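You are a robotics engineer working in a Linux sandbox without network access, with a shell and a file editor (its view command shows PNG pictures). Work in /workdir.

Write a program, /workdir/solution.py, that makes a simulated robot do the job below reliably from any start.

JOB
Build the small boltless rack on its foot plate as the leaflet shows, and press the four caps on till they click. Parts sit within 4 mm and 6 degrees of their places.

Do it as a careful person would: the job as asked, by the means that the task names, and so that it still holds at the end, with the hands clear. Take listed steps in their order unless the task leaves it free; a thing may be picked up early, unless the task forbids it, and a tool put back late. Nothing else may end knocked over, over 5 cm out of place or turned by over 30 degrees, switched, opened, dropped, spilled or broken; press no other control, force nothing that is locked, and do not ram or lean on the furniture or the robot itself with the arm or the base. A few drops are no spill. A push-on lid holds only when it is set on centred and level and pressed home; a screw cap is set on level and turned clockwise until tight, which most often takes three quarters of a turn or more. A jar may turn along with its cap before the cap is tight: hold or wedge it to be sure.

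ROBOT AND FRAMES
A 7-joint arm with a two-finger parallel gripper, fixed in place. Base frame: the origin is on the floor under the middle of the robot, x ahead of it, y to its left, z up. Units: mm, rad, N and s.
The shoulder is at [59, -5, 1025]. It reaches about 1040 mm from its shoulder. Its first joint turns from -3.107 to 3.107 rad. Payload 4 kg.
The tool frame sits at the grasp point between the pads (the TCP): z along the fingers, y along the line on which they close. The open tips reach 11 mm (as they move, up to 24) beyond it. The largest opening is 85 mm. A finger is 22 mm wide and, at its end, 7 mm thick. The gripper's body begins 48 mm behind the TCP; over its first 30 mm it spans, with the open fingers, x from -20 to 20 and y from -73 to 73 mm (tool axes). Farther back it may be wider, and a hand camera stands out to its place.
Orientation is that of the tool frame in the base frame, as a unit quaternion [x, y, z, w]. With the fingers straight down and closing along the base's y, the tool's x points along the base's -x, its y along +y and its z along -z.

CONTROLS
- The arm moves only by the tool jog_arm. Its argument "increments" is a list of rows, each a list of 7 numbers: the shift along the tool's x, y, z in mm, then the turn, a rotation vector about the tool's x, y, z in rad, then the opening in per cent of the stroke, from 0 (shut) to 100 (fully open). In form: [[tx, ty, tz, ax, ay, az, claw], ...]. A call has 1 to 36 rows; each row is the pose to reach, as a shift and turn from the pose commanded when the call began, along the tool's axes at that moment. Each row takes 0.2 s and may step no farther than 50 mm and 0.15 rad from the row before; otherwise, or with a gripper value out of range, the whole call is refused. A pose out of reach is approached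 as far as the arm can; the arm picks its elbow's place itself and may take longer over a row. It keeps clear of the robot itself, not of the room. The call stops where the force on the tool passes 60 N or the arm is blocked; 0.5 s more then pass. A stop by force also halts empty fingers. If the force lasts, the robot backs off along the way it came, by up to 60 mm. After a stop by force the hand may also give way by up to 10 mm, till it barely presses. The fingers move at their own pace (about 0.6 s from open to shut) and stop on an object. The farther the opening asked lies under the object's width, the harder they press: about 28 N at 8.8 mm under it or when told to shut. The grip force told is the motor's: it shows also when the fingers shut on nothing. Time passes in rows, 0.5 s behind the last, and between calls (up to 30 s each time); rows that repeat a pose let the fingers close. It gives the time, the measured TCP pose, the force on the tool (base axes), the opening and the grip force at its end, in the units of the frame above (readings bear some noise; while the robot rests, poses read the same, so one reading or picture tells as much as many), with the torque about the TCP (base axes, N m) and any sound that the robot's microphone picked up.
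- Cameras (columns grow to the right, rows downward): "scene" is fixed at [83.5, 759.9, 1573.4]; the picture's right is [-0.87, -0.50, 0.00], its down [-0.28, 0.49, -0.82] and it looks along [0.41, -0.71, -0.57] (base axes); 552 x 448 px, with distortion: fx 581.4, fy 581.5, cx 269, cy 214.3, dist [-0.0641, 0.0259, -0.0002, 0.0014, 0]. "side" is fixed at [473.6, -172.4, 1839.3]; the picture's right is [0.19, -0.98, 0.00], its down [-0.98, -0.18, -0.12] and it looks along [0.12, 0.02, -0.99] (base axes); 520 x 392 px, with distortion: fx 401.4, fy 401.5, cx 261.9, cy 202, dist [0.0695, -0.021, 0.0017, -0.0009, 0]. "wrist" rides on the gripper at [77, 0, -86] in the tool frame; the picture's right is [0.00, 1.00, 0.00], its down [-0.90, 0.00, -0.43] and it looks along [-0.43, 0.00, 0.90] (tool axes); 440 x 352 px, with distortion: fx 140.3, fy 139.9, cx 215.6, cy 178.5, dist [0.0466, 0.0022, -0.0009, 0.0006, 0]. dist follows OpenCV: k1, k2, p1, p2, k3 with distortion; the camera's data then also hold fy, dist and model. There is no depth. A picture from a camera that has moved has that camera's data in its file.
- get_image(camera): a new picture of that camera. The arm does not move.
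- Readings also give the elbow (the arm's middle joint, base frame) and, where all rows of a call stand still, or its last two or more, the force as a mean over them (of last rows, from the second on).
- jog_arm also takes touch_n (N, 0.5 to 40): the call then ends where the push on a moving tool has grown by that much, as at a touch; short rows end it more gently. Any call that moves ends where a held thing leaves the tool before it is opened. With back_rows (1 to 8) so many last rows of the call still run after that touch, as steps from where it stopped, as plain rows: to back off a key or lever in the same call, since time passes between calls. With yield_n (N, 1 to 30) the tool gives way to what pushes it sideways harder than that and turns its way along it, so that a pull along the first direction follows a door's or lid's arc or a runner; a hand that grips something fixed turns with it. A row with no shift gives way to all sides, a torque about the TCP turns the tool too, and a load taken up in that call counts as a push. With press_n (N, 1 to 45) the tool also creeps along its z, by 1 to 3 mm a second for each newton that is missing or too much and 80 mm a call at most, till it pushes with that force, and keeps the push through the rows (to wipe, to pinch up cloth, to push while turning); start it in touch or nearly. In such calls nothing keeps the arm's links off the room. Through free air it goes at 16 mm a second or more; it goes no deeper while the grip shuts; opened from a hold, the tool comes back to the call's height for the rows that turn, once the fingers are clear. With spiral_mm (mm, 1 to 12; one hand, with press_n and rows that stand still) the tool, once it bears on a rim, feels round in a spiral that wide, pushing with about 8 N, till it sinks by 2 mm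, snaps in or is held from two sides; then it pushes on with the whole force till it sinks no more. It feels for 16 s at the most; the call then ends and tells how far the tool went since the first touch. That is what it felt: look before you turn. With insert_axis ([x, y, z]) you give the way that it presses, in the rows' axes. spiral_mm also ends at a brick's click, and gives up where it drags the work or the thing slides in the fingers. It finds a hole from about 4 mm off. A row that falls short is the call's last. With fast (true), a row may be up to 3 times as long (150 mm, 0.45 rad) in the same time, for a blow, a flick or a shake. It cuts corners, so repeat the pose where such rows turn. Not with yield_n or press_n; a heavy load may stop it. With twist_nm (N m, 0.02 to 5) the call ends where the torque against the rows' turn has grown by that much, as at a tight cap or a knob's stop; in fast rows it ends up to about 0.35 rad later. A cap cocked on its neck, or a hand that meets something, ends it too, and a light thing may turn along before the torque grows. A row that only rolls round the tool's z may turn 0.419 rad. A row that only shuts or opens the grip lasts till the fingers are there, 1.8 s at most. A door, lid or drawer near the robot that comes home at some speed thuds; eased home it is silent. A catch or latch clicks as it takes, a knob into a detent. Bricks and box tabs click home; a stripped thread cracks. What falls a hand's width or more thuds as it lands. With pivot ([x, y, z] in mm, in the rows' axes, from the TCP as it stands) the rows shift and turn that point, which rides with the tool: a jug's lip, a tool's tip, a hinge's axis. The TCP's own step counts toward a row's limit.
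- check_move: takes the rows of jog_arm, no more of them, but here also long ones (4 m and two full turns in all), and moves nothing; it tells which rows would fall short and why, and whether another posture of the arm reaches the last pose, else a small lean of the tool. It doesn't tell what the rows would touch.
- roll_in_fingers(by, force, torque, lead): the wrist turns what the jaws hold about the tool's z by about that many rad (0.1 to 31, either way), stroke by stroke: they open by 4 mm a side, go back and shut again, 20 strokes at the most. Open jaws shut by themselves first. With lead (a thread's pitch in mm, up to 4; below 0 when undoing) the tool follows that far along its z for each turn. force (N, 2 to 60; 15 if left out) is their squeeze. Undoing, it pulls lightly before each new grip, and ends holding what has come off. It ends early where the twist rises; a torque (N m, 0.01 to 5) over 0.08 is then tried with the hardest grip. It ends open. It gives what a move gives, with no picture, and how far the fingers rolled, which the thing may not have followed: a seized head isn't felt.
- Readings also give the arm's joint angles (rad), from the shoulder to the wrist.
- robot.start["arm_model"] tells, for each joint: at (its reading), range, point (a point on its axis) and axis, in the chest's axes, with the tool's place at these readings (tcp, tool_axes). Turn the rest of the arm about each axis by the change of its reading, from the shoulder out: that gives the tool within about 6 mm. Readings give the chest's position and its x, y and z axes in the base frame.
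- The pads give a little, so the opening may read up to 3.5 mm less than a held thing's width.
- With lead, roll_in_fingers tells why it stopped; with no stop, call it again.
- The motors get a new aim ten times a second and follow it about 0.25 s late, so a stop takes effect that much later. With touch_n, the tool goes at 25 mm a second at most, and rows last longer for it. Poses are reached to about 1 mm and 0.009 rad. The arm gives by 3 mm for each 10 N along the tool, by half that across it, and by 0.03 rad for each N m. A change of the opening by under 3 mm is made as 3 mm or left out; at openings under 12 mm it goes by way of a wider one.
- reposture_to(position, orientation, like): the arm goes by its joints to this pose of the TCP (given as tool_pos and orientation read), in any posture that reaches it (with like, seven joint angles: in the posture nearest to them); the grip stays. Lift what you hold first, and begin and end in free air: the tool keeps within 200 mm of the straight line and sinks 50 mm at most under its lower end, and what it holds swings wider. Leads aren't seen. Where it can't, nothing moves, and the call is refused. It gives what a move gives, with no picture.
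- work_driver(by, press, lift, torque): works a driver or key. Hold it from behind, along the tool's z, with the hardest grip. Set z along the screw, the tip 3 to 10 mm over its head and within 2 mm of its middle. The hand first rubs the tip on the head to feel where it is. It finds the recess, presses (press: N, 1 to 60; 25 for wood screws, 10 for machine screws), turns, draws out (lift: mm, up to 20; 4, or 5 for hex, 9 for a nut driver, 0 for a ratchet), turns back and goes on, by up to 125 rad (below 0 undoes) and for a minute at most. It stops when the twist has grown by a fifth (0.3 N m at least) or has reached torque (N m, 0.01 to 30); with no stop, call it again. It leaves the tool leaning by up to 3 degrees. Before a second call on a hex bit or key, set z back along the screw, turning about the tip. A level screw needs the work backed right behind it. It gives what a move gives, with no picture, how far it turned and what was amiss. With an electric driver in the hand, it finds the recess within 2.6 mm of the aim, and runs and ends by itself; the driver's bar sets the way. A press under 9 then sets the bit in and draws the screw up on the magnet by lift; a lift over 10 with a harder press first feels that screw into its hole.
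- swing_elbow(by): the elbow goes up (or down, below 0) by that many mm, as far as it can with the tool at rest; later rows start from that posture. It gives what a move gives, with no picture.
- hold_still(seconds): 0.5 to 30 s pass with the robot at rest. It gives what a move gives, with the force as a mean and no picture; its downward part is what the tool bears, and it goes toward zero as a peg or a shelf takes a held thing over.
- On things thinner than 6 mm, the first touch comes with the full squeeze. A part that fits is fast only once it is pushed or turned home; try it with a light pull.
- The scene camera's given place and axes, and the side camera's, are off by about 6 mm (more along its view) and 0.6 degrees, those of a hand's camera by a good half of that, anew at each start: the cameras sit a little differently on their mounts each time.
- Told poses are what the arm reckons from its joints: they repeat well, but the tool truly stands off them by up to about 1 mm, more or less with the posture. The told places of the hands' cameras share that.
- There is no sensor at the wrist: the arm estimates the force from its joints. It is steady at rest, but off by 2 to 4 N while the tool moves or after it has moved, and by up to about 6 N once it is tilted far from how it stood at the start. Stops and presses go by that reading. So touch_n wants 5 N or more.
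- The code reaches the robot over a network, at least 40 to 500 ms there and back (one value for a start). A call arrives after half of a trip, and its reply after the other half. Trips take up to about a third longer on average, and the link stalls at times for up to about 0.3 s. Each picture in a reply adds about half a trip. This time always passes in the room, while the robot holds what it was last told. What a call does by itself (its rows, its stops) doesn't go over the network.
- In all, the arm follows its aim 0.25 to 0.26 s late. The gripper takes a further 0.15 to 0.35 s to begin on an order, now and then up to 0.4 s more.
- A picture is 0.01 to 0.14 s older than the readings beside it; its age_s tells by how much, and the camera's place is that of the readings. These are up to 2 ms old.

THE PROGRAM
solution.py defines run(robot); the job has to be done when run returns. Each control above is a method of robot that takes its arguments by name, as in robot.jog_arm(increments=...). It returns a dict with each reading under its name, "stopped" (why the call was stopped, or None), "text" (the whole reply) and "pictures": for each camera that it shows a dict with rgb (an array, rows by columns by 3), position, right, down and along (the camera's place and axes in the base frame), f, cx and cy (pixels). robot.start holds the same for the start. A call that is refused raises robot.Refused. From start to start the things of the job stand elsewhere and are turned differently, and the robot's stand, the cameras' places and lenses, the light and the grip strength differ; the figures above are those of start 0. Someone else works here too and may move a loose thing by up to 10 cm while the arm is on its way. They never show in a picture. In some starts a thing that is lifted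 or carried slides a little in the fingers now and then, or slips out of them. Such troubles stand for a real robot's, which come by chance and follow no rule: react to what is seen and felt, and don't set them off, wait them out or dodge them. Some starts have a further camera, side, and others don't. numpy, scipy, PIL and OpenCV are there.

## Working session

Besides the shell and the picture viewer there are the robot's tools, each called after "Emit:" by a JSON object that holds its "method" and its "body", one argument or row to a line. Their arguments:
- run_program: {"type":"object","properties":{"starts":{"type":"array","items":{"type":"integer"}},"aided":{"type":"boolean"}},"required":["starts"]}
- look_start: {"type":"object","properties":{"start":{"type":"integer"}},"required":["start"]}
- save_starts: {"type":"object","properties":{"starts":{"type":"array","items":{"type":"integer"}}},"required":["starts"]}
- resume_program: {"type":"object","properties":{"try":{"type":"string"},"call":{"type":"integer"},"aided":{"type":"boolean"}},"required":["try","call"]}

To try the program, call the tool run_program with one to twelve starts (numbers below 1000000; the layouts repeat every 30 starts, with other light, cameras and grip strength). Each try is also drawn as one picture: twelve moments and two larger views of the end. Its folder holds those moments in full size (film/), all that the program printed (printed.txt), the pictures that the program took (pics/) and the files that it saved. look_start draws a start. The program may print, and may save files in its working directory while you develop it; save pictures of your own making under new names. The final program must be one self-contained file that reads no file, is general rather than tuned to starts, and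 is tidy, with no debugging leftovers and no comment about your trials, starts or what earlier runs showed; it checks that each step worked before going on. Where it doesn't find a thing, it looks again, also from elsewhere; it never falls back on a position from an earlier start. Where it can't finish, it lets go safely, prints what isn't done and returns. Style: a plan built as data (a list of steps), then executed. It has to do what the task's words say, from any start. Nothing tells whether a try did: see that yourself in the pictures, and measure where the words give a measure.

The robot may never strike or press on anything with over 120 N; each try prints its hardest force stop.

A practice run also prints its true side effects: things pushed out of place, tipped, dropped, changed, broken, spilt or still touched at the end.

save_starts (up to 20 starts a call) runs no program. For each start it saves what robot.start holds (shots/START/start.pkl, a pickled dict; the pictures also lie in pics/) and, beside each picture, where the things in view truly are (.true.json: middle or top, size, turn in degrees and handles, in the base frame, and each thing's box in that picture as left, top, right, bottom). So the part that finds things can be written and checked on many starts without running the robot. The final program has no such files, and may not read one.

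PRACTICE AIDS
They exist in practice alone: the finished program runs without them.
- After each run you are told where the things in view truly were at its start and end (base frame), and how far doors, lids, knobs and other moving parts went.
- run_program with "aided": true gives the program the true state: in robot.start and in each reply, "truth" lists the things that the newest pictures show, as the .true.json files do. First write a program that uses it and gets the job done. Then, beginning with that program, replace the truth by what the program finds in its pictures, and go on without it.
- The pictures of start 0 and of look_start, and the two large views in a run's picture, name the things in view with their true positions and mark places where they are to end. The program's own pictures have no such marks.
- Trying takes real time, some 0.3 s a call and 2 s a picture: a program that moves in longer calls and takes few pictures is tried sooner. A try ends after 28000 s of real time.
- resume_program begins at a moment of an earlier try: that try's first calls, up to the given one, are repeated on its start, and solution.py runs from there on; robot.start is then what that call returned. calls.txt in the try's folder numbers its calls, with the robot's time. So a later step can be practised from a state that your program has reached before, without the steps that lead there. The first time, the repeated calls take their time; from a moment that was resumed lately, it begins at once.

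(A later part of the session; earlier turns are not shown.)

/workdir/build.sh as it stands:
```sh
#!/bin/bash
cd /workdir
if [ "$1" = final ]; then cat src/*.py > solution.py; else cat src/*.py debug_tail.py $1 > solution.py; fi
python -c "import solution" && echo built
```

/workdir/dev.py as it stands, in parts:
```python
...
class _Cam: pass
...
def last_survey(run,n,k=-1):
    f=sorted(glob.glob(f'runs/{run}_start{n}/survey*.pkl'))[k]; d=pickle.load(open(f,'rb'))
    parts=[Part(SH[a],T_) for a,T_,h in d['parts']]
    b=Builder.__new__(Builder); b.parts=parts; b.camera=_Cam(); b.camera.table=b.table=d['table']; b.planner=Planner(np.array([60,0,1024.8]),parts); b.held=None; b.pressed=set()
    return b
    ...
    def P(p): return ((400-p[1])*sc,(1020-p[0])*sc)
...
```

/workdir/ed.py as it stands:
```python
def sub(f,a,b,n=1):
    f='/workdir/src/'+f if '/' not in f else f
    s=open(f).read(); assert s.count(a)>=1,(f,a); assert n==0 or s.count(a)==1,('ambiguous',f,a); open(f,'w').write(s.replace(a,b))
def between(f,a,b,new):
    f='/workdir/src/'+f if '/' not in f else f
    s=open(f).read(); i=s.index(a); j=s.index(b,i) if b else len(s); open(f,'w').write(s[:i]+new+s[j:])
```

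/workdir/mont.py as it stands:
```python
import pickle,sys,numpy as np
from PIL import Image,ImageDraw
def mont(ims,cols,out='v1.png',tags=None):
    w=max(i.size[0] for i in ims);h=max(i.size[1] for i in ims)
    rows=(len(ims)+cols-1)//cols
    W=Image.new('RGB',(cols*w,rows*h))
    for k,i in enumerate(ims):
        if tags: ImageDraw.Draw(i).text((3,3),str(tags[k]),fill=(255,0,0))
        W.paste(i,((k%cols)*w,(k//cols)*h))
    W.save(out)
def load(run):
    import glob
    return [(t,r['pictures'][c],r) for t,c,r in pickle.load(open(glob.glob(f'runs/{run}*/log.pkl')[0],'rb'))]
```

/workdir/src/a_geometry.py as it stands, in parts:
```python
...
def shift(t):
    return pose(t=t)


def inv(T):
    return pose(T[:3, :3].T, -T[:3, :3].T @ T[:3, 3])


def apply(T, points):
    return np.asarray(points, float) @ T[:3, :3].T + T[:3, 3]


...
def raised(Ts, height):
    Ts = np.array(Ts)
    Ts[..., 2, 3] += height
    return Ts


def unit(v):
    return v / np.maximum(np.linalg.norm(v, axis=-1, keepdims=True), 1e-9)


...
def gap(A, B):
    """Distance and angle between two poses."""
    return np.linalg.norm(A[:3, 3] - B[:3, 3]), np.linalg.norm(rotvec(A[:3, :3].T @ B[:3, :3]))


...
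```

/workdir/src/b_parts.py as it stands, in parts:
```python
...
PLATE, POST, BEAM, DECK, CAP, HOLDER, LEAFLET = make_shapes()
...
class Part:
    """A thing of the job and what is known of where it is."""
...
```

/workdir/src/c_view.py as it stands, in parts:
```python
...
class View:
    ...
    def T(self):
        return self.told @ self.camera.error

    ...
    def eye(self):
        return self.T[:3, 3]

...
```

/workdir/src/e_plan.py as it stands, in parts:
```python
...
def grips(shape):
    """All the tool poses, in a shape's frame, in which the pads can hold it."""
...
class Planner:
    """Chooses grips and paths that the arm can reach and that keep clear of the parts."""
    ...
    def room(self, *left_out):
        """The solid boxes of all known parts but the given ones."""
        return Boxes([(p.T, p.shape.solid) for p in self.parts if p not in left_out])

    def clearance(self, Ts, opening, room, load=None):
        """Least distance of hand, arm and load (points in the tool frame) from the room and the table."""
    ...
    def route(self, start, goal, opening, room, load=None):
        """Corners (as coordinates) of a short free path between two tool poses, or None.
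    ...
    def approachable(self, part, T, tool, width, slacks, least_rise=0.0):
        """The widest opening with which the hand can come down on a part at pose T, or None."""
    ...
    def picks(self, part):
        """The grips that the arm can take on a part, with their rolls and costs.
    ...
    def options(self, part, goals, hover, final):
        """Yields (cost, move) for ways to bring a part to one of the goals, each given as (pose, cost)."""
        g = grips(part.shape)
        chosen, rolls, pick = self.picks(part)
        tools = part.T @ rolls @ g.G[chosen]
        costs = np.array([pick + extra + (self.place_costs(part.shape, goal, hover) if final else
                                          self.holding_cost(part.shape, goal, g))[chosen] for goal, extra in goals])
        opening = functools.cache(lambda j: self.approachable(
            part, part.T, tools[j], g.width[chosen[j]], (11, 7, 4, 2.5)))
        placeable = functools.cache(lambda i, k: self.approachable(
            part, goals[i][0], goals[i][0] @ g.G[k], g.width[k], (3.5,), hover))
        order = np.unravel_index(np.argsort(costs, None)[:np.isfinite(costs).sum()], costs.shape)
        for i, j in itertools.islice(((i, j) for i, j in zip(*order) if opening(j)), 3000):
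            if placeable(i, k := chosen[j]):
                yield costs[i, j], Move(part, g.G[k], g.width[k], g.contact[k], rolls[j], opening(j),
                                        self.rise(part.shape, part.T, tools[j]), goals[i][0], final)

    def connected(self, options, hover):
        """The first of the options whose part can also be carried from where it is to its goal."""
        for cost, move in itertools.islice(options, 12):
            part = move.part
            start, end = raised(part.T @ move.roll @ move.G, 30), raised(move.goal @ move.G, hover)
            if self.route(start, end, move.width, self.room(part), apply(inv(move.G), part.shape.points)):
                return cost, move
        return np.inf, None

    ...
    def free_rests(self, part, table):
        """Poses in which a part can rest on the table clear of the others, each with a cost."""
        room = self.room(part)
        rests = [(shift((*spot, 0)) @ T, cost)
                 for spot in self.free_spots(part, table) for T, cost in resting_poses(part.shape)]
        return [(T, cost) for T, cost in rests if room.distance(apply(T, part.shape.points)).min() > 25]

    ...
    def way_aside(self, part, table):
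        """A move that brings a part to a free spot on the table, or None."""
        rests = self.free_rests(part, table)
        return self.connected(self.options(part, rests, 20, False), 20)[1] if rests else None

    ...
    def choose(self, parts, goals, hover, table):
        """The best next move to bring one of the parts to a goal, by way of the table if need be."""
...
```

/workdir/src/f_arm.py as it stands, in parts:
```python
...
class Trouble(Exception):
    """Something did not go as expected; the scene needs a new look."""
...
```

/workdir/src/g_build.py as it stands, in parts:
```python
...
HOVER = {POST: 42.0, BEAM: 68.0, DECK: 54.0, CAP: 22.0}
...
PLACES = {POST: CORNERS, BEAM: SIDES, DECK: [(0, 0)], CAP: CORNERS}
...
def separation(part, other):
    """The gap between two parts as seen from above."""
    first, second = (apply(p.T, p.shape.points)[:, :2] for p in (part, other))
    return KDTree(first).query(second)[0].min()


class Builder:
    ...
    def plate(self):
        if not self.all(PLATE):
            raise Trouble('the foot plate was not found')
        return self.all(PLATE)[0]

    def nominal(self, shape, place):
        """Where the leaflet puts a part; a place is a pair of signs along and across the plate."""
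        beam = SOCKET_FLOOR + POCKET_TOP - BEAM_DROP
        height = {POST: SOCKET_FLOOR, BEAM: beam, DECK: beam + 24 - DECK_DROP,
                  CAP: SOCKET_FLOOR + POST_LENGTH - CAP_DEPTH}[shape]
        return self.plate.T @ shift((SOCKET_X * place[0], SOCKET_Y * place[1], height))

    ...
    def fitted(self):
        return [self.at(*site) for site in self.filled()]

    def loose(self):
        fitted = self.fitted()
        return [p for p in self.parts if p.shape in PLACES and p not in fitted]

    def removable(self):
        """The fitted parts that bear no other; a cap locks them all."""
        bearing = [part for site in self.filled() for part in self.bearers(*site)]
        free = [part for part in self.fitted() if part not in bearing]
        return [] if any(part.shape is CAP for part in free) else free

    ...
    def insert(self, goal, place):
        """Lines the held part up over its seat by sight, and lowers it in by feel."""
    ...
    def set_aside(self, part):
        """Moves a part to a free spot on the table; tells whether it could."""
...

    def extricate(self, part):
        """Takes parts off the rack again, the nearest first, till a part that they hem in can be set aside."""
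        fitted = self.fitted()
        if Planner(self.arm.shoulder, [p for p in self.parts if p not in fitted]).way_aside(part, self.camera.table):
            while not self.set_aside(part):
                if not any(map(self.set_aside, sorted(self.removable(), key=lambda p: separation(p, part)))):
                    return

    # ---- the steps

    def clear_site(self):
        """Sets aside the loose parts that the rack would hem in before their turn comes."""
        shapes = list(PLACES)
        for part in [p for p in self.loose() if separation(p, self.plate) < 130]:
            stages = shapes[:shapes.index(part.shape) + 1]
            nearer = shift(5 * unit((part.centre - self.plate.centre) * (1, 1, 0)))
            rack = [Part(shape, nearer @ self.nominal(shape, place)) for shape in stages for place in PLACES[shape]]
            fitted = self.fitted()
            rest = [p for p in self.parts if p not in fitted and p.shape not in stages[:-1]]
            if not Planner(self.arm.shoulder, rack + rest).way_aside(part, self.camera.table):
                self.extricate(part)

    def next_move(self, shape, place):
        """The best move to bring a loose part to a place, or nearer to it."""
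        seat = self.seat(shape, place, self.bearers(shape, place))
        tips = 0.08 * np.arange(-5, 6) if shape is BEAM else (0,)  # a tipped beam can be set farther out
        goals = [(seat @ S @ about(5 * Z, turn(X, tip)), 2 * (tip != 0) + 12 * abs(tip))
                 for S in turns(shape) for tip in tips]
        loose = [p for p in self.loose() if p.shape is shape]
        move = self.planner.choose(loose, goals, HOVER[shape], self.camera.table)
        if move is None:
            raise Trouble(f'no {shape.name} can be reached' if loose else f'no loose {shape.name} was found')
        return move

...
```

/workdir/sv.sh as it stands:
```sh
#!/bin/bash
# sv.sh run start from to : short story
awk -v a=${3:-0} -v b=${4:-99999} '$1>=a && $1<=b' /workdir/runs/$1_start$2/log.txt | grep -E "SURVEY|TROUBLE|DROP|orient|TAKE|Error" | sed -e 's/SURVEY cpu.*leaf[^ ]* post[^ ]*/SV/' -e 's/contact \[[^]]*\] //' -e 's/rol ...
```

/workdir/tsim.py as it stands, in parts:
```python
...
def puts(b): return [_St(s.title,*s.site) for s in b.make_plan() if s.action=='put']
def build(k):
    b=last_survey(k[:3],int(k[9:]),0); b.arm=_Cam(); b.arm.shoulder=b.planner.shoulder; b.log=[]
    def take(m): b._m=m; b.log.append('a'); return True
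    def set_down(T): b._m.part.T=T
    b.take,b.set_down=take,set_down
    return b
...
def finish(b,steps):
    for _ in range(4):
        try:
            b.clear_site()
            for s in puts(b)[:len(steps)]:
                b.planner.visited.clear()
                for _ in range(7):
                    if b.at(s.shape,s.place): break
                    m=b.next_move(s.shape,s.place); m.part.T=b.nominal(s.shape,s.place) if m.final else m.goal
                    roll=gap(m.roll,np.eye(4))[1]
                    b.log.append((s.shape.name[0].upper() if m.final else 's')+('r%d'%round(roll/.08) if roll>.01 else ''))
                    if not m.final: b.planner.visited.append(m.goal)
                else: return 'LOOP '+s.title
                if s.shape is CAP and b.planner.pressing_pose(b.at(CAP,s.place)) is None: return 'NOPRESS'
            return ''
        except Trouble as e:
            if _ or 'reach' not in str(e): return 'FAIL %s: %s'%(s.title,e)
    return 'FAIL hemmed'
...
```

Emit:
{"method": "run_program", "body": {
  "starts": [139,140,143,144,146,147,149,135]
}}

```text
start 139: the program ran to its end; ended at 1505 s after 499 calls; force stops 0; side effects: none; picture: runs/021_start139/film.png
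truly, at the start (base frame, mm): rack foot plate middle [557.0, -261.0, 761.0], turned -170.0 degrees; rack post middle [612.0, 227.0, 820.0], turned -81.0 degrees; rack post middle [686.0, -57.0, 820.0], turned -10.0 degrees; rack post middle [482.0, 178.0, 820.0], turned 128.0 degrees; rack post middle [546.0, -14.0, 820.0], turned 158.0 degrees; rack beam middle [373.0, -265.0, 752.0], turned 88.0 degrees; rack beam middle [430.0, -554.0, 752.0], turned -85.0 degrees; rack deck middle [608.0, -525.0, 758.0], turned -20.0 degrees; post cap middle [398.0, 110.0, 748.0], turned 91.0 degrees; post cap middle [453.0, 62.0, 748.0], turned 93.0 degrees; post cap middle [623.0, -43.0, 748.0], turned 41.0 degrees; post cap middle [425.0, 249.0, 748.0], turned -152.0 degrees
truly, at the end (base frame, mm): rack foot plate middle [557.0, -261.0, 761.0], turned -170.0 degrees; rack post middle [666.0, -182.0, 832.0], turned -170.0 degrees; rack post middle [430.0, -221.0, 832.0], turned -170.0 degrees; rack post middle [686.0, -300.0, 832.0], turned -170.0 degrees; rack post middle [450.0, -340.0, 832.0], turned 9.0 degrees; rack beam middle [548.0, -201.0, 863.0], turned -170.0 degrees; rack beam middle [568.0, -320.0, 863.0], turned 10.0 degrees; rack deck middle [557.0, -261.0, 885.0], turned 10.0 degrees; post cap middle [665.0, -182.0, 909.0], turned -169.0 degrees; post cap middle [450.0, -340.0, 909.0], turned 9.0 degrees; post cap middle [686.0, -300.0, 908.0], turned 10.0 degrees; post cap middle [430.0, -222.0, 909.0], turned 10.0 degrees
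set cap 2 on: the part fell out of the fingers
set cap 2 on: the part fell out of the fingers
set cap 4 on: the part fell out of the fingers
set cap 4 on: the cap is not where it was
The rack is built and its four caps have clicked home.

start 140: the program ran to its end; ended at 829 s after 284 calls; force stops 0; side effects: none; picture: runs/021_start140/film.png
truly, at the start (base frame, mm): rack foot plate middle [540.0, -204.0, 761.0], turned -10.0 degrees; rack post middle [368.0, 76.0, 820.0], turned -16.0 degrees; rack post middle [571.0, -21.0, 820.0], turned -13.0 degrees; rack post middle [500.0, 280.0, 820.0], turned 13.0 degrees; rack post middle [714.0, 168.0, 820.0], turned 26.0 degrees; rack beam middle [484.0, -471.0, 752.0], turned -90.0 degrees; rack beam middle [377.0, -520.0, 752.0], turned -72.0 degrees; rack deck middle [618.0, -440.0, 758.0], turned -89.0 degrees; post cap middle [506.0, 185.0, 748.0], turned 33.0 degrees; post cap middle [753.0, 269.0, 748.0], turned -33.0 degrees; post cap middle [441.0, 242.0, 748.0], turned -37.0 degrees; post cap middle [464.0, 25.0, 748.0], turned 94.0 degrees; post holder middle [623.0, 130.0, 760.0], turned -90.0 degrees
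truly, at the end (base frame, mm): rack foot plate middle [540.0, -204.0, 761.0], turned -10.0 degrees; rack post middle [412.0, -242.0, 832.0], turned 170.0 degrees; rack post middle [669.0, -166.0, 832.0], turned 170.0 degrees; rack post middle [648.0, -284.0, 832.0], turned 170.0 degrees; rack post middle [433.0, -124.0, 832.0], turned 170.0 degrees; rack beam middle [551.0, -145.0, 863.0], turned -10.0 degrees; rack beam middle [530.0, -263.0, 863.0], turned -10.0 degrees; rack deck middle [540.0, -205.0, 885.0], turned 170.0 degrees; post cap middle [648.0, -284.0, 908.0], turned -9.0 degrees; post cap middle [433.0, -124.0, 908.0], turned 170.0 degrees; post cap middle [669.0, -166.0, 908.0], turned 170.0 degrees; post cap middle [413.0, -242.0, 908.0], turned 80.0 degrees; post holder middle [623.0, 130.0, 760.0], turned -90.0 degrees
The rack is built and its four caps have clicked home.

start 143: the program ran to its end; ended at 1273 s after 399 calls; force stops 0; side effects: none; picture: runs/021_start143/film.png
truly, at the start (base frame, mm): rack foot plate middle [581.0, -144.0, 761.0], turned 7.0 degrees; rack post middle [635.0, 33.0, 820.0], turned 31.0 degrees; rack post middle [509.0, 287.0, 820.0], turned 101.0 degrees; rack post middle [375.0, 166.0, 820.0], turned 65.0 degrees; rack post middle [394.0, -133.0, 820.0], turned 80.0 degrees; rack beam middle [578.0, -305.0, 752.0], turned 173.0 degrees; rack beam middle [402.0, -492.0, 752.0], turned 84.0 degrees; rack deck middle [627.0, -580.0, 758.0], turned 151.0 degrees; post cap middle [515.0, 155.0, 748.0], turned -5.0 degrees; post cap middle [814.0, 135.0, 748.0], turned 145.0 degrees; post cap middle [392.0, 97.0, 748.0], turned -71.0 degrees; post cap middle [493.0, 67.0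, 748.0], turned -105.0 degrees
truly, at the end (base frame, mm): rack foot plate middle [581.0, -144.0, 761.0], turned 7.0 degrees; rack post middle [693.0, -70.0, 832.0], turned 7.0 degrees; rack post middle [454.0, -99.0, 832.0], turned 7.0 degrees; rack post middle [469.0, -218.0, 832.0], turned 7.0 degrees; rack post middle [708.0, -189.0, 832.0], turned -173.0 degrees; rack beam middle [582.0, -257.0, 746.0], turned -167.0 degrees; rack beam middle [588.0, -203.0, 863.0], turned -173.0 degrees; rack deck middle [627.0, -580.0, 758.0], turned 151.0 degrees; post cap middle [523.0, 170.0, 748.0], turned -9.0 degrees; post cap middle [814.0, 135.0, 748.0], turned 145.0 degrees; post cap middle [367.0, 101.0, 748.0], turned -108.0 degrees; post cap middle [405.0, 80.0, 748.0], turned 123.0 degrees
stand post 2: the part fell out of the fingers
hook in beam 1: the part fell out of the fingers
hook in beam 2: no beam can be reached
hook in beam 2: no beam can be reached
hook in beam 2: no beam can be reached
hook in beam 2: no beam can be reached
hook in beam 2: no beam can be reached
hook in beam 2: no beam can be reached
Not done: hook in beam 2, lay the deck on, set cap 1 on, press cap 1 home, set cap 2 on, press cap 2 home, set cap 3 on, press cap 3 home, set cap 4 on, press cap 4 home

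start 144: the program ran to its end; ended at 1072 s after 364 calls; force stops 0; side effects: none; picture: runs/021_start144/film.png
truly, at the start (base frame, mm): rack foot plate middle [563.0, -185.0, 761.0], turned 93.0 degrees; rack post middle [665.0, -38.0, 750.0], turned 3.0 degrees; rack post middle [536.0, 79.0, 820.0], turned -179.0 degrees; rack post middle [368.0, 1.0, 820.0], turned 3.0 degrees; rack post middle [451.0, 228.0, 820.0], turned 137.0 degrees; rack beam middle [496.0, -558.0, 752.0], turned -94.0 degrees; rack beam middle [407.0, -409.0, 752.0], turned -111.0 degrees; rack deck middle [635.0, -524.0, 758.0], turned -105.0 degrees; post cap middle [370.0, 155.0, 748.0], turned 108.0 degrees; post cap middle [381.0, -85.0, 748.0], turned 100.0 degrees; post cap middle [476.0, 111.0, 748.0], turned -17.0 degrees; post cap middle [406.0, -189.0, 748.0], turned -119.0 degrees
truly, at the end (base frame, mm): rack foot plate middle [563.0, -185.0, 761.0], turned 93.0 degrees; rack post middle [509.0, -308.0, 832.0], turned 93.0 degrees; rack post middle [496.0, -68.0, 832.0], turned 93.0 degrees; rack post middle [616.0, -62.0, 832.0], turned 93.0 degrees; rack post middle [629.0, -301.0, 832.0], turned 93.0 degrees; rack beam middle [503.0, -188.0, 863.0], turned -87.0 degrees; rack beam middle [622.0, -182.0, 863.0], turned -87.0 degrees; rack deck middle [563.0, -186.0, 885.0], turned -87.0 degrees; post cap middle [616.0, -62.0, 909.0], turned 93.0 degrees; post cap middle [509.0, -307.0, 909.0], turned 92.0 degrees; post cap middle [629.0, -302.0, 909.0], turned 3.0 degrees; post cap middle [496.0, -69.0, 908.0], turned 2.0 degrees
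stand post 2: the part fell out of the fingers
The rack is built and its four caps have clicked home.

start 146: the program ran to its end; ended at 771 s after 285 calls; force stops 0; side effects: none; picture: runs/021_start146/film.png
truly, at the start (base frame, mm): rack foot plate middle [567.0, -184.0, 761.0], turned 79.0 degrees; rack post middle [492.0, 74.0, 820.0], turned -12.0 degrees; rack post middle [395.0, -42.0, 820.0], turned 7.0 degrees; rack post middle [582.0, 212.0, 820.0], turned 61.0 degrees; rack post middle [651.0, 54.0, 836.0], turned -128.0 degrees; rack beam middle [546.0, -524.0, 752.0], turned 122.0 degrees; rack beam middle [407.0, -509.0, 752.0], turned -98.0 degrees; rack deck middle [799.0, -523.0, 758.0], turned 120.0 degrees; post cap middle [398.0, 187.0, 748.0], turned 120.0 degrees; post cap middle [437.0, 39.0, 748.0], turned 62.0 degrees; post cap middle [521.0, 251.0, 748.0], turned 84.0 degrees; post cap middle [381.0, -94.0, 748.0], turned -31.0 degrees
truly, at the end (base frame, mm): rack foot plate middle [567.0, -184.0, 761.0], turned 79.0 degrees; rack post middle [486.0, -290.0, 832.0], turned -101.0 degrees; rack post middle [531.0, -55.0, 832.0], turned 79.0 degrees; rack post middle [649.0, -77.0, 832.0], turned 80.0 degrees; rack post middle [604.0, -313.0, 832.0], turned -101.0 degrees; rack beam middle [509.0, -173.0, 863.0], turned 79.0 degrees; rack beam middle [626.0, -195.0, 863.0], turned -101.0 degrees; rack deck middle [568.0, -183.0, 885.0], turned 79.0 degrees; post cap middle [648.0, -78.0, 908.0], turned 80.0 degrees; post cap middle [486.0, -290.0, 909.0], turned -11.0 degrees; post cap middle [604.0, -313.0, 908.0], turned 79.0 degrees; post cap middle [531.0, -54.0, 909.0], turned -101.0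 degrees; post holder middle [599.0, 71.0, 760.0], turned -97.0 degrees
The rack is built and its four caps have clicked home.

start 147: the program ran to its end; ended at 998 s after 352 calls; force stops 0; side effects: none; picture: runs/021_start147/film.png
truly, at the start (base frame, mm): rack foot plate middle [736.0, -172.0, 761.0], turned 97.0 degrees; rack post middle [566.0, 108.0, 820.0], turned -64.0 degrees; rack post middle [874.0, -133.0, 820.0], turned 115.0 degrees; rack post middle [655.0, 38.0, 820.0], turned -83.0 degrees; rack post middle [773.0, 229.0, 820.0], turned -171.0 degrees; rack beam middle [588.0, -479.0, 752.0], turned -104.0 degrees; rack beam middle [553.0, -203.0, 752.0], turned -76.0 degrees; rack deck middle [795.0, -479.0, 758.0], turned 25.0 degrees; post cap middle [701.0, 27.0, 748.0], turned 61.0 degrees; post cap middle [634.0, 121.0, 748.0], turned 165.0 degrees; post cap middle [561.0, -20.0, 748.0], turned -165.0 degrees; post cap middle [596.0, 196.0, 748.0], turned -2.0 degrees
truly, at the end (base frame, mm): rack foot plate middle [736.0, -172.0, 761.0], turned 97.0 degrees; rack post middle [691.0, -299.0, 832.0], turned -83.0 degrees; rack post middle [809.0, -284.0, 832.0], turned 97.0 degrees; rack post middle [782.0, -47.0, 832.0], turned -83.0 degrees; rack post middle [662.0, -60.0, 832.0], turned 97.0 degrees; rack beam middle [795.0, -166.0, 863.0], turned -84.0 degrees; rack beam middle [677.0, -180.0, 863.0], turned -83.0 degrees; rack deck middle [736.0, -173.0, 885.0], turned 97.0 degrees; post cap middle [782.0, -47.0, 909.0], turned 96.0 degrees; post cap middle [809.0, -284.0, 908.0], turned 96.0 degrees; post cap middle [691.0, -299.0, 908.0], turned -84.0 degrees; post cap middle [662.0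, -61.0, 909.0], turned -83.0 degrees
set cap 3 on: the part fell out of the fingers
The rack is built and its four caps have clicked home.

start 149: the program ran to its end; ended at 775 s after 286 calls; force stops 0; side effects: none; picture: runs/021_start149/film.png
truly, at the start (base frame, mm): rack foot plate middle [601.0, -267.0, 761.0], turned 89.0 degrees; rack post middle [723.0, -185.0, 820.0], turned 113.0 degrees; rack post middle [529.0, 63.0, 820.0], turned 96.0 degrees; rack post middle [680.0, 163.0, 820.0], turned 140.0 degrees; rack post middle [509.0, 137.0, 820.0], turned 147.0 degrees; rack beam middle [492.0, -543.0, 752.0], turned -110.0 degrees; rack beam middle [363.0, -585.0, 752.0], turned 78.0 degrees; rack deck middle [685.0, -642.0, 758.0], turned -43.0 degrees; post cap middle [464.0, -82.0, 748.0], turned 33.0 degrees; post cap middle [417.0, 129.0, 748.0], turned 26.0 degrees; post cap middle [390.0, -28.0, 748.0], turned -65.0 degrees; post cap middle [412.0, -100.0, 748.0], turned 70.0 degrees; post holder middle [623.0, 30.0, 760.0], turned -90.0 degrees
truly, at the end (base frame, mm): rack foot plate middle [601.0, -267.0, 761.0], turned 89.0 degrees; rack post middle [542.0, -146.0, 832.0], turned 89.0 degrees; rack post middle [662.0, -148.0, 832.0], turned 89.0 degrees; rack post middle [659.0, -388.0, 832.0], turned 89.0 degrees; rack post middle [539.0, -386.0, 832.0], turned 89.0 degrees; rack beam middle [541.0, -267.0, 863.0], turned -91.0 degrees; rack beam middle [661.0, -268.0, 863.0], turned 89.0 degrees; rack deck middle [602.0, -267.0, 885.0], turned -91.0 degrees; post cap middle [662.0, -149.0, 908.0], turned -91.0 degrees; post cap middle [659.0, -387.0, 908.0], turned 89.0 degrees; post cap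 middle [539.0, -386.0, 908.0], turned 179.0 degrees; post cap middle [542.0, -147.0, 908.0], turned -1.0 degrees; post holder middle [623.0, 30.0, 760.0], turned -90.0 degrees
The rack is built and its four caps have clicked home.

start 135: the program ran to its end; ended at 764 s after 288 calls; force stops 0; side effects: none; picture: runs/021_start135/film.png
truly, at the start (base frame, mm): rack foot plate middle [655.0, -141.0, 761.0], turned -98.0 degrees; rack post middle [609.0, 68.0, 820.0], turned 117.0 degrees; rack post middle [805.0, -133.0, 820.0], turned -82.0 degrees; rack post middle [666.0, 220.0, 820.0], turned -37.0 degrees; rack post middle [509.0, -80.0, 820.0], turned 98.0 degrees; rack beam middle [474.0, -325.0, 752.0], turned -88.0 degrees; rack beam middle [524.0, -446.0, 752.0], turned -91.0 degrees; rack deck middle [706.0, -454.0, 758.0], turned -129.0 degrees; post cap middle [552.0, 60.0, 748.0], turned 36.0 degrees; post cap middle [547.0, 140.0, 748.0], turned -55.0 degrees; post cap middle [821.0, -18.0, 748.0], turned -111.0 degrees; post cap middle [572.0, 192.0, 748.0], turned 11.0 degrees; post holder middle [723.0, 130.0, 760.0], turned -90.0 degrees
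truly, at the end (base frame, mm): rack foot plate middle [655.0, -141.0, 761.0], turned -98.0 degrees; rack post middle [699.0, -268.0, 832.0], turned 82.0 degrees; rack post middle [611.0, -14.0, 832.0], turned -98.0 degrees; rack post middle [580.0, -252.0, 832.0], turned -98.0 degrees; rack post middle [730.0, -30.0, 832.0], turned 82.0 degrees; rack beam middle [596.0, -133.0, 863.0], turned -97.0 degrees; rack beam middle [714.0, -148.0, 863.0], turned -98.0 degrees; rack deck middle [656.0, -141.0, 885.0], turned -97.0 degrees; post cap middle [611.0, -14.0, 909.0], turned -7.0 degrees; post cap middle [580.0, -251.0, 909.0], turned -98.0 degrees; post cap middle [730.0, -30.0, 908.0], turned -98.0 degrees; post cap middle [699.0, -268.0, 908.0], turned -97.0 degrees
The rack is built and its four caps have clicked home.
```

```bash
cd /workdir && ./sv.sh 021 143 0 900 330; grep -B4 "fell out" runs/021_start143/log.txt | cut -c1-200; cat dev.py | cut -c1-220 | head -60; cat t12.py
```

```text
 97.5 SV deck[627,-579,758] beam[579,-305,752] beam[402,-492,752] post[509,287,820] post[635,33,820] post[394,-132,820] post[375,167,820] cap[393,97,748] cap[515,155,748] cap[814,135,748] cap[494,67,748]
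 97.5 TAKE [ 394,-132, 820.] close 0 lean 11/11 final
 184.7 TAKE [509,287,820.] close 0 lean 0/0 final
 210.4 TROUBLE the part fell out of the fingers
 300.5 orient cap [524,171,748.] up 1.0 0.0/-31.7
 300.5 orient cap [406, 81,748.] up 1.0 0.0/-34.3
 300.5 orient cap [368,101,748.] up 1.0 0.0/-32.5
 347.8 orient cap [524,171,748.] up 1.0 0.0/-40.8
 358.3 orient cap [406, 81,748.] up 1.0 0.0/-41.3
 368.1 orient cap [368,101,749.] up 1.0 0.0/-42.4
 368.1 SV deck[627,-579,758] beam[579,-305,752] beam[402,-491,752] post[635,33,820] post[708,-189,832] post[375,167,820] cap[814,136,748] post[497,78,750]t90 cap[524,171,748] cap[406,81,748] cap[368,101,749]
 368.1 TAKE [635, 33,820.] close 0 lean 0/0 final
 418.1 TAKE [375,167,820.] close 0 lean 11/11 final
 466.7 TAKE [497, 78,750.] close 0 lean 34/56 final
 531.4 TAKE [ 579,-305, 752.] close 1 lean 0/0 final
 550.7 TROUBLE the part fell out of the fingers
 663.0 SV deck[627,-579,758] beam[402,-492,752] post[693,-69,832] post[708,-189,831] post[469,-218,832] cap[814,135,748] post[454,-98,832] cap[524,171,748] cap[406,81,748] cap[368,101,749] beam[582,-256,746]t90
 663.0 TAKE [ 402,-492, 752.] close 1 lean 0/0 final
 716.5 TROUBLE no beam can be reached
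 812.1 SV deck[628,-579,758] beam[588,-203,863] post[693,-69,831] post[708,-188,831] post[469,-218,832] cap[814,136,748] post[454,-98,832] cap[524,171,748] cap[406,81,748] cap[367,101,748] beam[582,-256,746]t90
 812.1 TROUBLE no beam can be reached
 201.4   feel False left [-0.2, 0.6, 0.2] [-0.1, -0.1, -0.1]
 203.2    .59 jog 3  [508.5, 287.2, 884.3] F [-0.5, 0.1, 1.2] w 20.0 q3 -0.4 mean force: [-0.48, 0.1, 1.31]
 205.3    .60 jog 7  [508.7, 287.7, 914.4] F [-0.2, -0.8, -0.8] w 20.0 q3 -0.4 mean force: [-0.31, -0.65, -0.69]
 210.4    .61 jog 36  [557.1, -36.9, 1005.3] F [-0.3, 1.0, 0.8] w 0.0 q3 0.0 heard: thud | stopped in row 22: the held thing left the tool; the commanded pose is now the measured one
 210.4 TROUBLE the part fell out of the fingers
--
 543.5   feel False left [0.4, 0.6, 0.1] [0.1, 0.3, -0.0]
 545.3    .171 jog 3  [579.3, -304.0, 767.5] F [0.6, -0.8, 2.0] w 12.1 q3 0.2 mean force: [0.64, -0.77, 1.99]
 547.4    .172 jog 7  [578.7, -304.1, 797.4] F [0.3, 0.6, -1.3] w 12.1 q3 0.2 mean force: [0.12, 0.74, -1.14]
 550.7    .173 jog 21  [588.4, -215.9, 969.8] F [1.2, -0.2, 0.9] w 0.0 q3 0.2 heard: thud | stopped in row 13: the held thing left the tool; the commanded pose is now the measured one
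 550.7 TROUBLE the part fell out of the fingers
import glob,pickle,sys,time,json,os
from PIL import Image,ImageDraw
for f in sorted(glob.glob('/workdir/src/*.py')): exec(compile(open(f).read(),f,'exec'))
from mont import mont
S8=[0,2,3,5,12,14,17,22,25,26,27,28]
def rec(n,run='008'): return pickle.load(open(f'runs/{run}_start{n}/log.pkl','rb'))
def alltruth(L):
    out=[]
    for t,c,r in L:
        for x in r.get('truth',[]):
            if not any(x['name']==y['name'] and np.abs(np.subtract(x['centre'],y['centre'])).max()<4 for y in out): out.append(x)
    return out
NAMES={'rack foot plate':PLATE,'rack post':POST,'rack beam':BEAM,'rack deck':DECK,'post cap':CAP}
def tparts(T):
    out=[]
    for x in T:
        s=NAMES.get(x['name'])
        if s is None or x['tilt']>3: continue
        out.append(Part(s,pose(turn(Z,np.radians(x['yaw'])),(*x['centre'][:2],x['foot_top_z'][0]))))
    return out
np.set_printoptions(precision=2,suppress=True,linewidth=200)
def toolT(r): return pose(Rotation.from_quat(r['orientation']).as_matrix(),r['tool_pos'])
def mkviews(L):
    L=[x for x in L if x[1]=='wrist']
    cam=Camera([r['pictures']['wrist'] for t,c,r in L]); V=[]
    for t,c,r in L:
        rd=r['reading']; v=View(cam,r['pictures'][c],toolT(rd),rd['width']); v.rgb=r['pictures'][c]['rgb']; v.tag=t; V.append(v)
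    return cam,V
def overlay(v,parts,crop=None,sc=3,scenery=(),match=True,around=None,half=50):
    if around is not None:
        u=v.project(np.array([around]))[0][0]; crop=(int(u[0])-half,int(u[1])-half,int(u[0])+half,int(u[1])+half)
    crop=crop or (0,0,*v.size)
    im=Image.fromarray(v.rgb).crop(crop); im=im.resize((im.size[0]*sc,im.size[1]*sc),Image.BICUBIC); d=ImageDraw.Draw(im)
    B=Boxes([(p.T,p.shape.boxes) for p in dict.fromkeys(list(parts)+list(scenery))])
    for p in parts:
        e=visible_edges(v,p.shape,p.T,B)
        if len(e[0])==0: continue
        uv=v.project(apply(p.T,e[0]))[0]
        for (x,y),o in zip((uv+0.5-crop[:2])*sc,e[4]): d.ellipse((x-.8,y-.8,x+.8,y+.8),fill=(255,0,0) if o else (255,0,255))
    return im
def yawof(T): return np.degrees(math.atan2(T[1,0],T[0,0]))
NAMES2=dict(NAMES); NAMES2.update({'post holder':HOLDER,'rack leaflet':LEAFLET})
def compare(parts,T,verbose=False):
    out=[];used=set()
    for x in T:
        s=NAMES2.get(x['name'])
        if s is None: continue
        c=[p for p in parts if p.shape is s]
        def cen(p):
            P=apply(p.T,s.boxes.reshape(-1,3) if s is LEAFLET else s.corners); return p.centre if s is not LEAFLET else apply(p.T,[0,0,162])
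        if not c: out.append('MISS '+s.name+str(x['centre'])); continue
        p=min(c,key=lambda p:np.linalg.norm(cen(p)-x['centre'])); d=cen(p)-x['centre']
        if np.linalg.norm(d)>25: out.append('MISS '+s.name+str(x['centre'])); continue
        used.add(p); tilt=np.degrees(np.arccos(np.clip(p.T[2,2],-1,1)))
        per=90 if s is CAP else 180
        dy=(yawof(p.T)-x['yaw']+per/2)%per-per/2 if x['tilt']<30 else 0
        if s is LEAFLET: tilt=0
        if verbose or np.abs(d).max()>(8 if s is LEAFLET else 2.5) or abs(dy)>4 or abs(tilt-x['tilt'])>3: out.append('%s%s d%s y%.1f t%.0f/%d'%(s.name,np.round(x['centre']).astype(int).tolist(),np.round(d,1).tolist(),dy,
    out+=['EXTRA %s %s'%(p.shape.name,np.round(p.centre).tolist()) for p in parts if p not in used]
    return out
import sys; F=sys.argv[1]; sys.argv=['','plain','0','0']
exec(open('tsim.py').read().split('\nif __name__')[0])
k,state=pickle.load(open(F,'rb')); b=build(k); b.parts[:]=[Part(SH[a],T) for a,T in state]
steps=puts(b); print(k,finish(b,steps)); P=b.planner
s=next(s for s in steps if not b.at(s.shape,s.place))
for d in [p for p in b.all(s.shape) if p not in b.fitted()]:
    print(d.centre,d.T[2,:3],'yaw',round(yawof(d.T)),[(p.shape.name,round(separation(p,d))) for p in b.parts if p is not d and separation(p,d)<70])
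plan_view(b.parts,sc=.6).save('v1.png')
```

View /workdir/runs/021_start143/film.png

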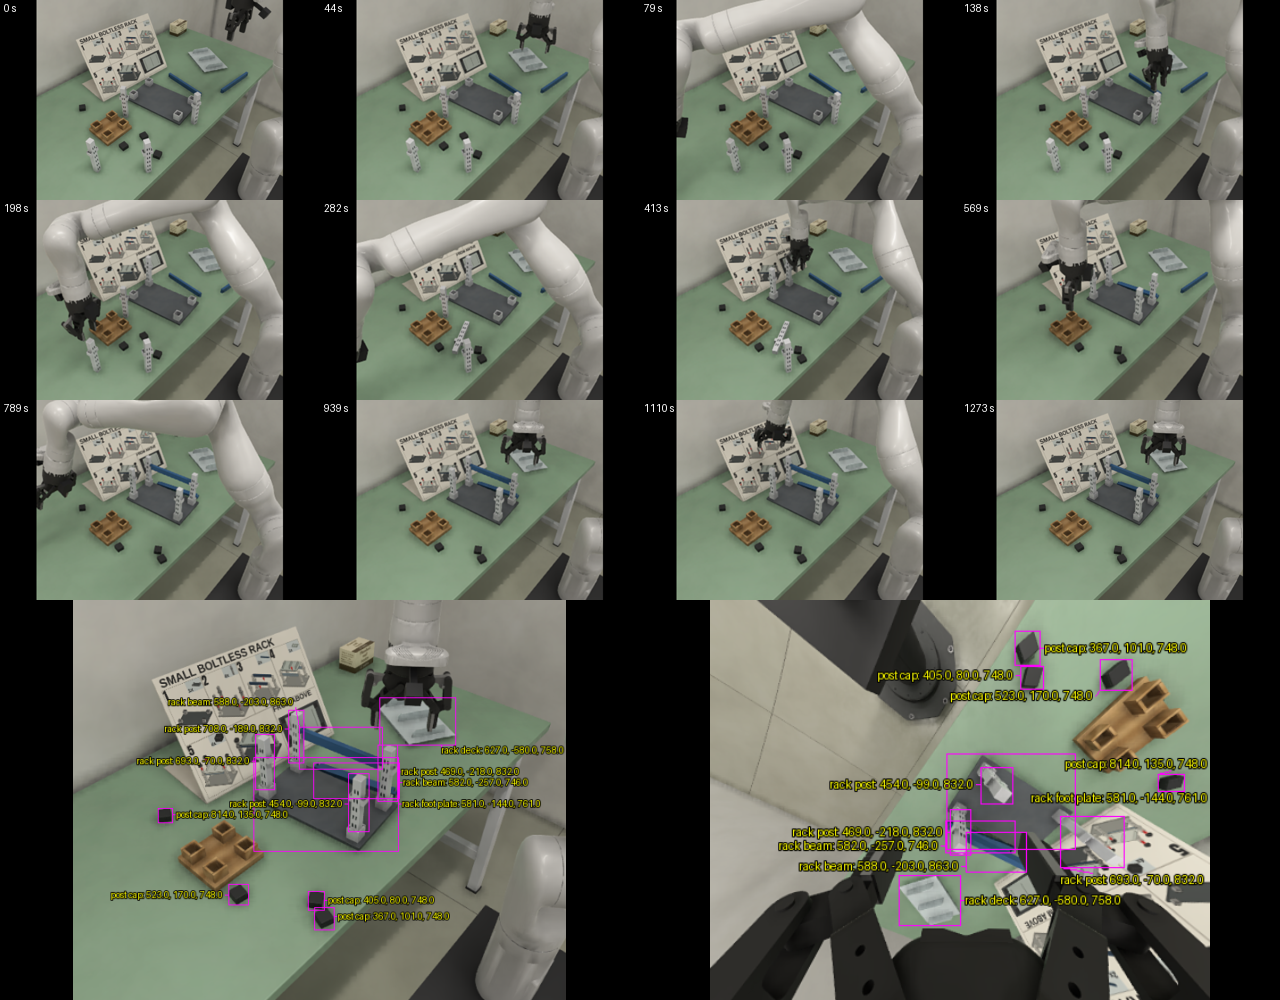

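```bash
cd /workdir && grep -n "def last_survey" -A12 dev.py | cut -c1-200; ls runs/021_start143/survey*; cat > t13.py <<'E'
import sys; sys.argv=['','plain','0','0']
exec(open('tsim.py').read().split('\nif __name__')[0])
for idx in (2,3):
    b=last_survey('021',143,idx); b.arm=_Cam(); b.arm.shoulder=b.planner.shoulder; P=b.planner
    d=[p for p in b.loose() if p.shape is BEAM and p.T[2,2]<.5][0]
    print(idx,d.centre,d.T[:3,:3].round(2).tolist(),'sep',separation(d,b.plate), 'low',apply(d.T,BEAM.corners)[:,2].min())
    g=grips(BEAM); chosen,rolls,pick=P.picks(d); tools=d.T@rolls@g.G[chosen]
    for name,PP in (('all',P),('nofit',Planner(P.shoulder,[p for p in b.parts if p not in b.fitted()]))):
        ok=[j for j in range(len(chosen)) if PP.approachable(d,d.T,tools[j],g.width[chosen[j]],(11,7,4,2.5))]
        print(name,len(chosen),'approachable',len(ok),collections.Counter((g.contact[chosen[j]][0],round(gap(rolls[j],np.eye(4))[1],2)) for j in ok).most_common(6))
        m=PP.way_aside(d,b.camera.table); print('  aside',m and (m.contact,gap(m.roll,np.eye(4))[1],m.opening))
E
OMP_NUM_THREADS=1 python t13.py
```

```text
98:def last_survey(run,n,k=-1):
99-    f=sorted(glob.glob(f'runs/{run}_start{n}/survey*.pkl'))[k]; d=pickle.load(open(f,'rb'))
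100-    parts=[Part(SH[a],T_) for a,T_,h in d['parts']]
101-    b=Builder.__new__(Builder); b.parts=parts; b.camera=_Cam(); b.camera.table=b.table=d['table']; b.planner=Planner(np.array([60,0,1024.8]),parts); b.held=None; b.pressed=set()
102-    return b
103-def plan_view(parts,extra=(),sc=1.0):
104-    im=Image.new('RGB',(int(1100*sc),int(720*sc)),(200,230,200)); d=ImageDraw.Draw(im)
105-    def P(p): return ((400-p[1])*sc,(1020-p[0])*sc)
106-    for T,boxes,col in [(p.T,p.shape.solid,(0,0,0)) for p in parts]+[(T,b,(255,0,0)) for T,b in extra]:
107-        for b in boxes:
108-            c=apply(T,skin([b],1e4)); h=cv2.convexHull(c[:,:2].astype('f4'))[:,0]
109-            d.polygon([P(p) for p in h],outline=col)
110-    return im
runs/021_start143/survey015.pkl
runs/021_start143/survey043.pkl
runs/021_start143/survey075.pkl
runs/021_start143/survey095.pkl
runs/021_start143/survey110.pkl
runs/021_start143/survey125.pkl
runs/021_start143/survey140.pkl
runs/021_start143/survey155.pkl
2 [ 582.23 -256.25  746.04] [[-0.97, 0.0, -0.23], [-0.23, 0.0, 0.97], [0.0, 1.0, -0.0]] sep 5.424312067259091 low 740.0276799343202
all 4372 approachable 120 [((np.float64(0.0), np.float64(0.08)), 14), ((np.float64(30.0), np.float64(0.08)), 13), ((np.float64(0.0), np.float64(0.0)), 9), ((np.float64(30.0), np.float64(0.0)), 8), ((np.float64(60.0), np.float64(0.0)), 7), ((np.float64(0.0), np.float64(0.24)), 6)]
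  aside (array([ 0.,  0., 12.]), np.float64(0.0), np.float64(32.0))
nofit 4372 approachable 239 [((np.float64(0.0), np.float64(0.08)), 24), ((np.float64(30.0), np.float64(0.08)), 24), ((np.float64(60.0), np.float64(0.08)), 22), ((np.float64(30.0), np.float64(0.0)), 22), ((np.float64(0.0), np.float64(0.0)), 20), ((np.float64(60.0), np.float64(0.0)), 16)]
  aside (array([ 0.,  0., 12.]), np.float64(0.0), np.float64(32.0))
3 [ 582.3  -256.13  745.93] [[-0.97, -0.0, -0.23], [-0.23, 0.0, 0.97], [-0.0, 1.0, -0.0]] sep 5.179863030797234 low 739.8813305390095
all 4373 approachable 13 [((np.float64(0.0), np.float64(0.32)), 2), ((np.float64(30.0), np.float64(0.32)), 2), ((np.float64(60.0), np.float64(0.32)), 2), ((np.float64(88.0), np.float64(0.32)), 2), ((np.float64(60.0), np.float64(0.24)), 2), ((np.float64(88.0), np.float64(0.24)), 2)]
  aside None
nofit 4373 approachable 231 [((np.float64(0.0), np.float64(0.08)), 24), ((np.float64(30.0), np.float64(0.08)), 24), ((np.float64(60.0), np.float64(0.08)), 22), ((np.float64(30.0), np.float64(0.0)), 22), ((np.float64(0.0), np.float64(0.0)), 20), ((np.float64(60.0), np.float64(0.0)), 16)]
  aside (array([ 0.,  0., 12.]), np.float64(0.0), np.float64(32.0))
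```

```bash
cd /workdir && cat > t13.py <<'E'
import sys; sys.argv=['','plain','0','0']
exec(open('tsim.py').read().split('\nif __name__')[0])
for idx in (2,3):
    b=last_survey('021',143,idx); b.arm=_Cam(); b.arm.shoulder=b.planner.shoulder; P=b.planner
    part=d=[p for p in b.loose() if p.shape is BEAM and p.T[2,2]<.5][0]
    shapes=list(PLACES); stages = shapes[:shapes.index(part.shape) + 1]
    nearer = shift(5 * unit((part.centre - b.plate.centre) * (1, 1, 0)))
    rack = [Part(shape, nearer @ b.nominal(shape, place)) for shape in stages for place in PLACES[shape]]
    fitted = b.fitted()
    rest = [p for p in b.parts if p not in fitted and p.shape not in stages[:-1]]
    PP=Planner(P.shoulder,rack+rest); m=PP.way_aside(d,b.camera.table); print(idx,'full rack aside',m and (m.contact,gap(m.roll,np.eye(4))[1],m.opening,m.rise))
    if idx==3:
        for c,m in itertools.islice(P.options(d,P.free_rests(d,b.camera.table),20,False),14):
            start, end = raised(part.T @ m.roll @ m.G, 30), raised(m.goal @ m.G, 20)
            load=apply(inv(m.G), part.shape.points)
            print('%.1f'%c,m.contact,'%.2f'%gap(m.roll,np.eye(4))[1],m.opening,P.clearance(np.array([raised(start,h) for h in (0,30,60,90,120)]),m.width,P.room(d),load),bool(P.route(start,end,m.width,P.room(d),load)))
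E
OMP_NUM_THREADS=1 python t13.py
```

```text
2 full rack aside (array([30.,  0., 12.]), np.float64(0.32000000000000006), np.float64(32.0), 45.0)
3 full rack aside (array([30.,  0., 12.]), np.float64(0.32000000000000006), np.float64(32.0), 45.0)
6.4 [88.  0. 12.] 0.00 29.0 [ 7.28  5.84  7.83  7.83 16.43] False
6.4 [88.  0. 12.] 0.00 29.0 [ 7.28  5.84  7.83  7.83 16.43] False
6.4 [88.  0. 12.] 0.00 29.0 [ 7.28  5.84  7.83  7.83 16.43] False
6.4 [88.  0. 12.] 0.00 29.0 [ 7.28  5.84  7.83  7.83 16.43] False
6.4 [88.  0. 12.] 0.00 29.0 [ 7.28  5.84  7.83  7.83 16.43] False
6.4 [88.  0. 12.] 0.00 29.0 [ 7.28  5.84  7.83  7.83 16.43] False
6.4 [88.  0. 12.] 0.00 29.0 [ 7.28  5.84  7.83  7.83 16.43] False
6.5 [88.  0. 12.] 0.00 29.0 [ 7.28  5.84  7.83  7.83 16.43] False
6.5 [88.  0. 12.] 0.00 29.0 [ 7.28  5.84  7.83  7.83 16.43] False
6.5 [88.  0. 12.] 0.00 29.0 [ 7.28  5.84  7.83  7.83 16.43] False
6.5 [88.  0. 12.] 0.00 29.0 [ 7.28  5.84  7.83  7.83 16.43] False
6.5 [88.  0. 12.] 0.00 29.0 [ 7.28  5.84  7.83  7.83 16.43] False
6.5 [88.  0. 12.] 0.00 29.0 [ 7.28  5.84  7.83  7.83 16.43] False
6.5 [88.  0. 12.] 0.00 29.0 [ 7.28  5.84  7.83  7.83 16.43] False
```

```bash
cd /workdir && cat > /tmp/e2.py <<'E'
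import sys; sys.path.insert(0,'/workdir')
from ed import *
e,g='src/e_plan.py','src/g_build.py'
sub(e,'''        """Yields (cost, move) for ways to bring a part to one of the goals, each given as (pose, cost)."""
''','''        """Yields (cost, move) for ways to bring a part to one of the goals, each given as (pose, cost).

        The cheapest come first, and no grip comes more than three times.
        """
''')
sub(e,'''        for i, j in itertools.islice(((i, j) for i, j in zip(*order) if opening(j)), 3000):
            if placeable(i, k := chosen[j]):
''','''        offered = Counter()
        for i, j in itertools.islice(((i, j) for i, j in zip(*order) if offered[chosen[j]] < 3 and opening(j)), 3000):
            if placeable(i, k := chosen[j]):
                offered[k] += 1
''')
sub(e,'itertools.islice(options, 12)','itertools.islice(options, 18)')
between(g,'    def extricate(self, part):','    # ---- the steps','''    def extricate(self, part):
        """Sets aside the parts that hem one in, the nearest first, till that one can be set aside too."""
        fixtures = [p for p in self.parts if p.shape not in PLACES]
        if Planner(self.arm.shoulder, fixtures).way_aside(part, self.camera.table):
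            for _ in range(8):
                if self.set_aside(part):
                    return
                neighbours = self.removable() + [p for p in self.loose() if p is not part and separation(p, part) < 50]
                if not any(map(self.set_aside, sorted(neighbours, key=lambda p: separation(p, part)))):
                    return

''')
sub(g,'''            if not Planner(self.arm.shoulder, rack + rest).way_aside(part, self.camera.table):
                self.extricate(part)
''','''            move = Planner(self.arm.shoulder, rack + rest).way_aside(part, self.camera.table)
            if move is None or gap(move.roll, np.eye(4))[1] > 0.1:
                self.extricate(part)
''')
sub(g,'''        """Sets aside the loose parts that the rack would hem in before their turn comes."""''',
'''        """Sets aside the loose parts that the rack would leave no square grip on when their turn comes."""''')
sub(g,'''        """The best move to bring a loose part to a place, or nearer to it."""''',
'''        """The best move to bring a loose part to a place or nearer to it; else the part is freed for a new start."""''')
sub(g,'''        move = self.planner.choose(loose, goals, HOVER[shape], self.camera.table)
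        if move is None:
            raise Trouble(f'no {shape.name} can be reached' if loose else f'no loose {shape.name} was found')
''','''        if not loose:
            raise Trouble(f'no loose {shape.name} was found')
        move = self.planner.choose(loose, goals, HOVER[shape], self.camera.table)
        if move is None:
            self.extricate(max(loose, key=lambda p: separation(p, self.plate)))
            raise Trouble(f'no {shape.name} could be reached')
''')
E
python /tmp/e2.py && sed -n '/def extricate/,/def next_move/p' src/g_build.py | grep -c "the steps"; cat > t13.py <<'E'
import sys; sys.argv=['','plain','0','0']
exec(open('tsim.py').read().split('\nif __name__')[0])
for idx in (2,3):
    b=build('021_start143'); b.parts[:]=last_survey('021',143,idx).parts; t=time.time()
    print(finish(b,puts(b)),b.log,time.time()-t)
E
sed -i "s/if _ or 'reach' not in str(e)/if _>1 or 'reach' not in str(e)/" tsim.py; OMP_NUM_THREADS=1 python t13.py; cat dropper.py
```

```text
1
 ['a', 'B', 's', 's', 's', 'B', 'D', 'C', 'C', 'C', 'C'] 54.43560552597046
 ['a', 's', 's', 'B', 'D', 'C', 'C', 'C', 'C'] 17.068484783172607


# ---- practice only: lets parts fall while they are carried, to exercise the recovery
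_DR={'n':0,'rng':None}
_follow=Arm.follow
def _fo(arm,Ts):
    b=_ST['b']
    if _DR['rng'] is None: _DR['rng']=np.random.default_rng(int(abs(arm.tool[:3,3]).sum()*1000))
    rng=_DR['rng']
    if b and b.held and len(Ts)>14 and _DR['n']<6 and rng.random()<{CAP:.45,BEAM:.4,POST:.2,DECK:.3}[b.held.shape] and _DR.get(b.held.shape,0)<(3 if b.held.shape is CAP else 1):
        k=rng.integers(6,len(Ts)); _DR['n']+=1; _DR[b.held.shape]=_DR.get(b.held.shape,0)+1
        if k>6: _follow(arm,Ts[:k-4])
        _log('DROP',b.held.shape.name,np.round(apply(Ts[k]@b.in_hand,b.held.shape.middle)))
        part=Ts[max(k-4,0):k+1] if k>6 else Ts[:k+1]
        steps=inv(arm.tool)@part; rows=np.c_[steps[:,:3,3],rotvec(steps[:,:3,:3]),np.zeros(len(steps))]; rows[-3:,6]=(b.grasp.width+16)/.85
        arm.note(arm.robot.jog_arm(increments=rows.tolist())); arm.grip(b.grasp.width+16); arm.grip(0)
        raise Trouble('the part fell out of the fingers')
    _follow(arm,Ts)
Arm.follow=_fo
_recover=Builder.recover
def _rc(b):
    _recover(b)
Builder.recover=_rc
_Counter=Counter
```

```bash
cd /workdir && python - <<'E'
import sys; sys.path.insert(0,'/workdir')
from ed import *
sub('src/g_build.py','''            self.extricate(max(loose, key=lambda p: separation(p, self.plate)))
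''','''            for part in loose:
                self.extricate(part)
''')
E
(OMP_NUM_THREADS=1 python tsim.py plain 0 15 > /tmp/p0.txt 2>&1 &) ; OMP_NUM_THREADS=1 python tsim.py plain 1 15 > /tmp/p1.txt 2>&1; sleep 30; cat /tmp/p0.txt /tmp/p1.txt | grep -v missing | sed 's/^0.._start//; s/  */ /g' | tr '\n' '|'; ./build.sh dropper.py
```

```text
120 P P P P B B D C C C C 23s|122 P P P P B B D C C C C 16s|4 P P P P B B Dr2 C C C C 16s|6 a P P P P B B D C C C C 19s|128 P P P P B B D C C C C 11s|130 P P P P B B D C C C C 22s|132 P P P s P B B D C C C C 21s|134 P P P P B B D C C C C 13s|136 P P P P B B D C C C C 8s|138 P P P s P B B D C C C C 17s|140 P P P P B B D C C C C 8s|22 a P P P s P B B D C C C C 21s|144 P P P s P B B D C C C C 59s|121 P P P P B B D C C C C 14s|123 P P P P B B D C C C C 21s|125 P P P s P B B D C C C C 15s|127 P P P P B B D C C C C 19s|129 P P P P B B D C C C C 22s|131 P P P P B B D C C C C 15s|133 P P P s s P B B D C C C C 17s|135 a P P P P B B D C C C C 16s|137 P P P s P B B D C C C C 11s|139 P P P P B B D C C C C 16s|21 P P P P B B D C C C C 7s|143 P P P P B B D C C C C 6s|25 P P P s P B B D C C C C 16s|147 P P P P B B D C C C C 20s|149 a P P P P B B D C C C C 22s|built
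```

```bash
tail -2 /tmp/p0.txt; pgrep -f tsim
```

```text
021_start144  P P P s P B B D C C C C  59s
021_start146  P P P P B B Dr3 C C C C  19s
7493
```

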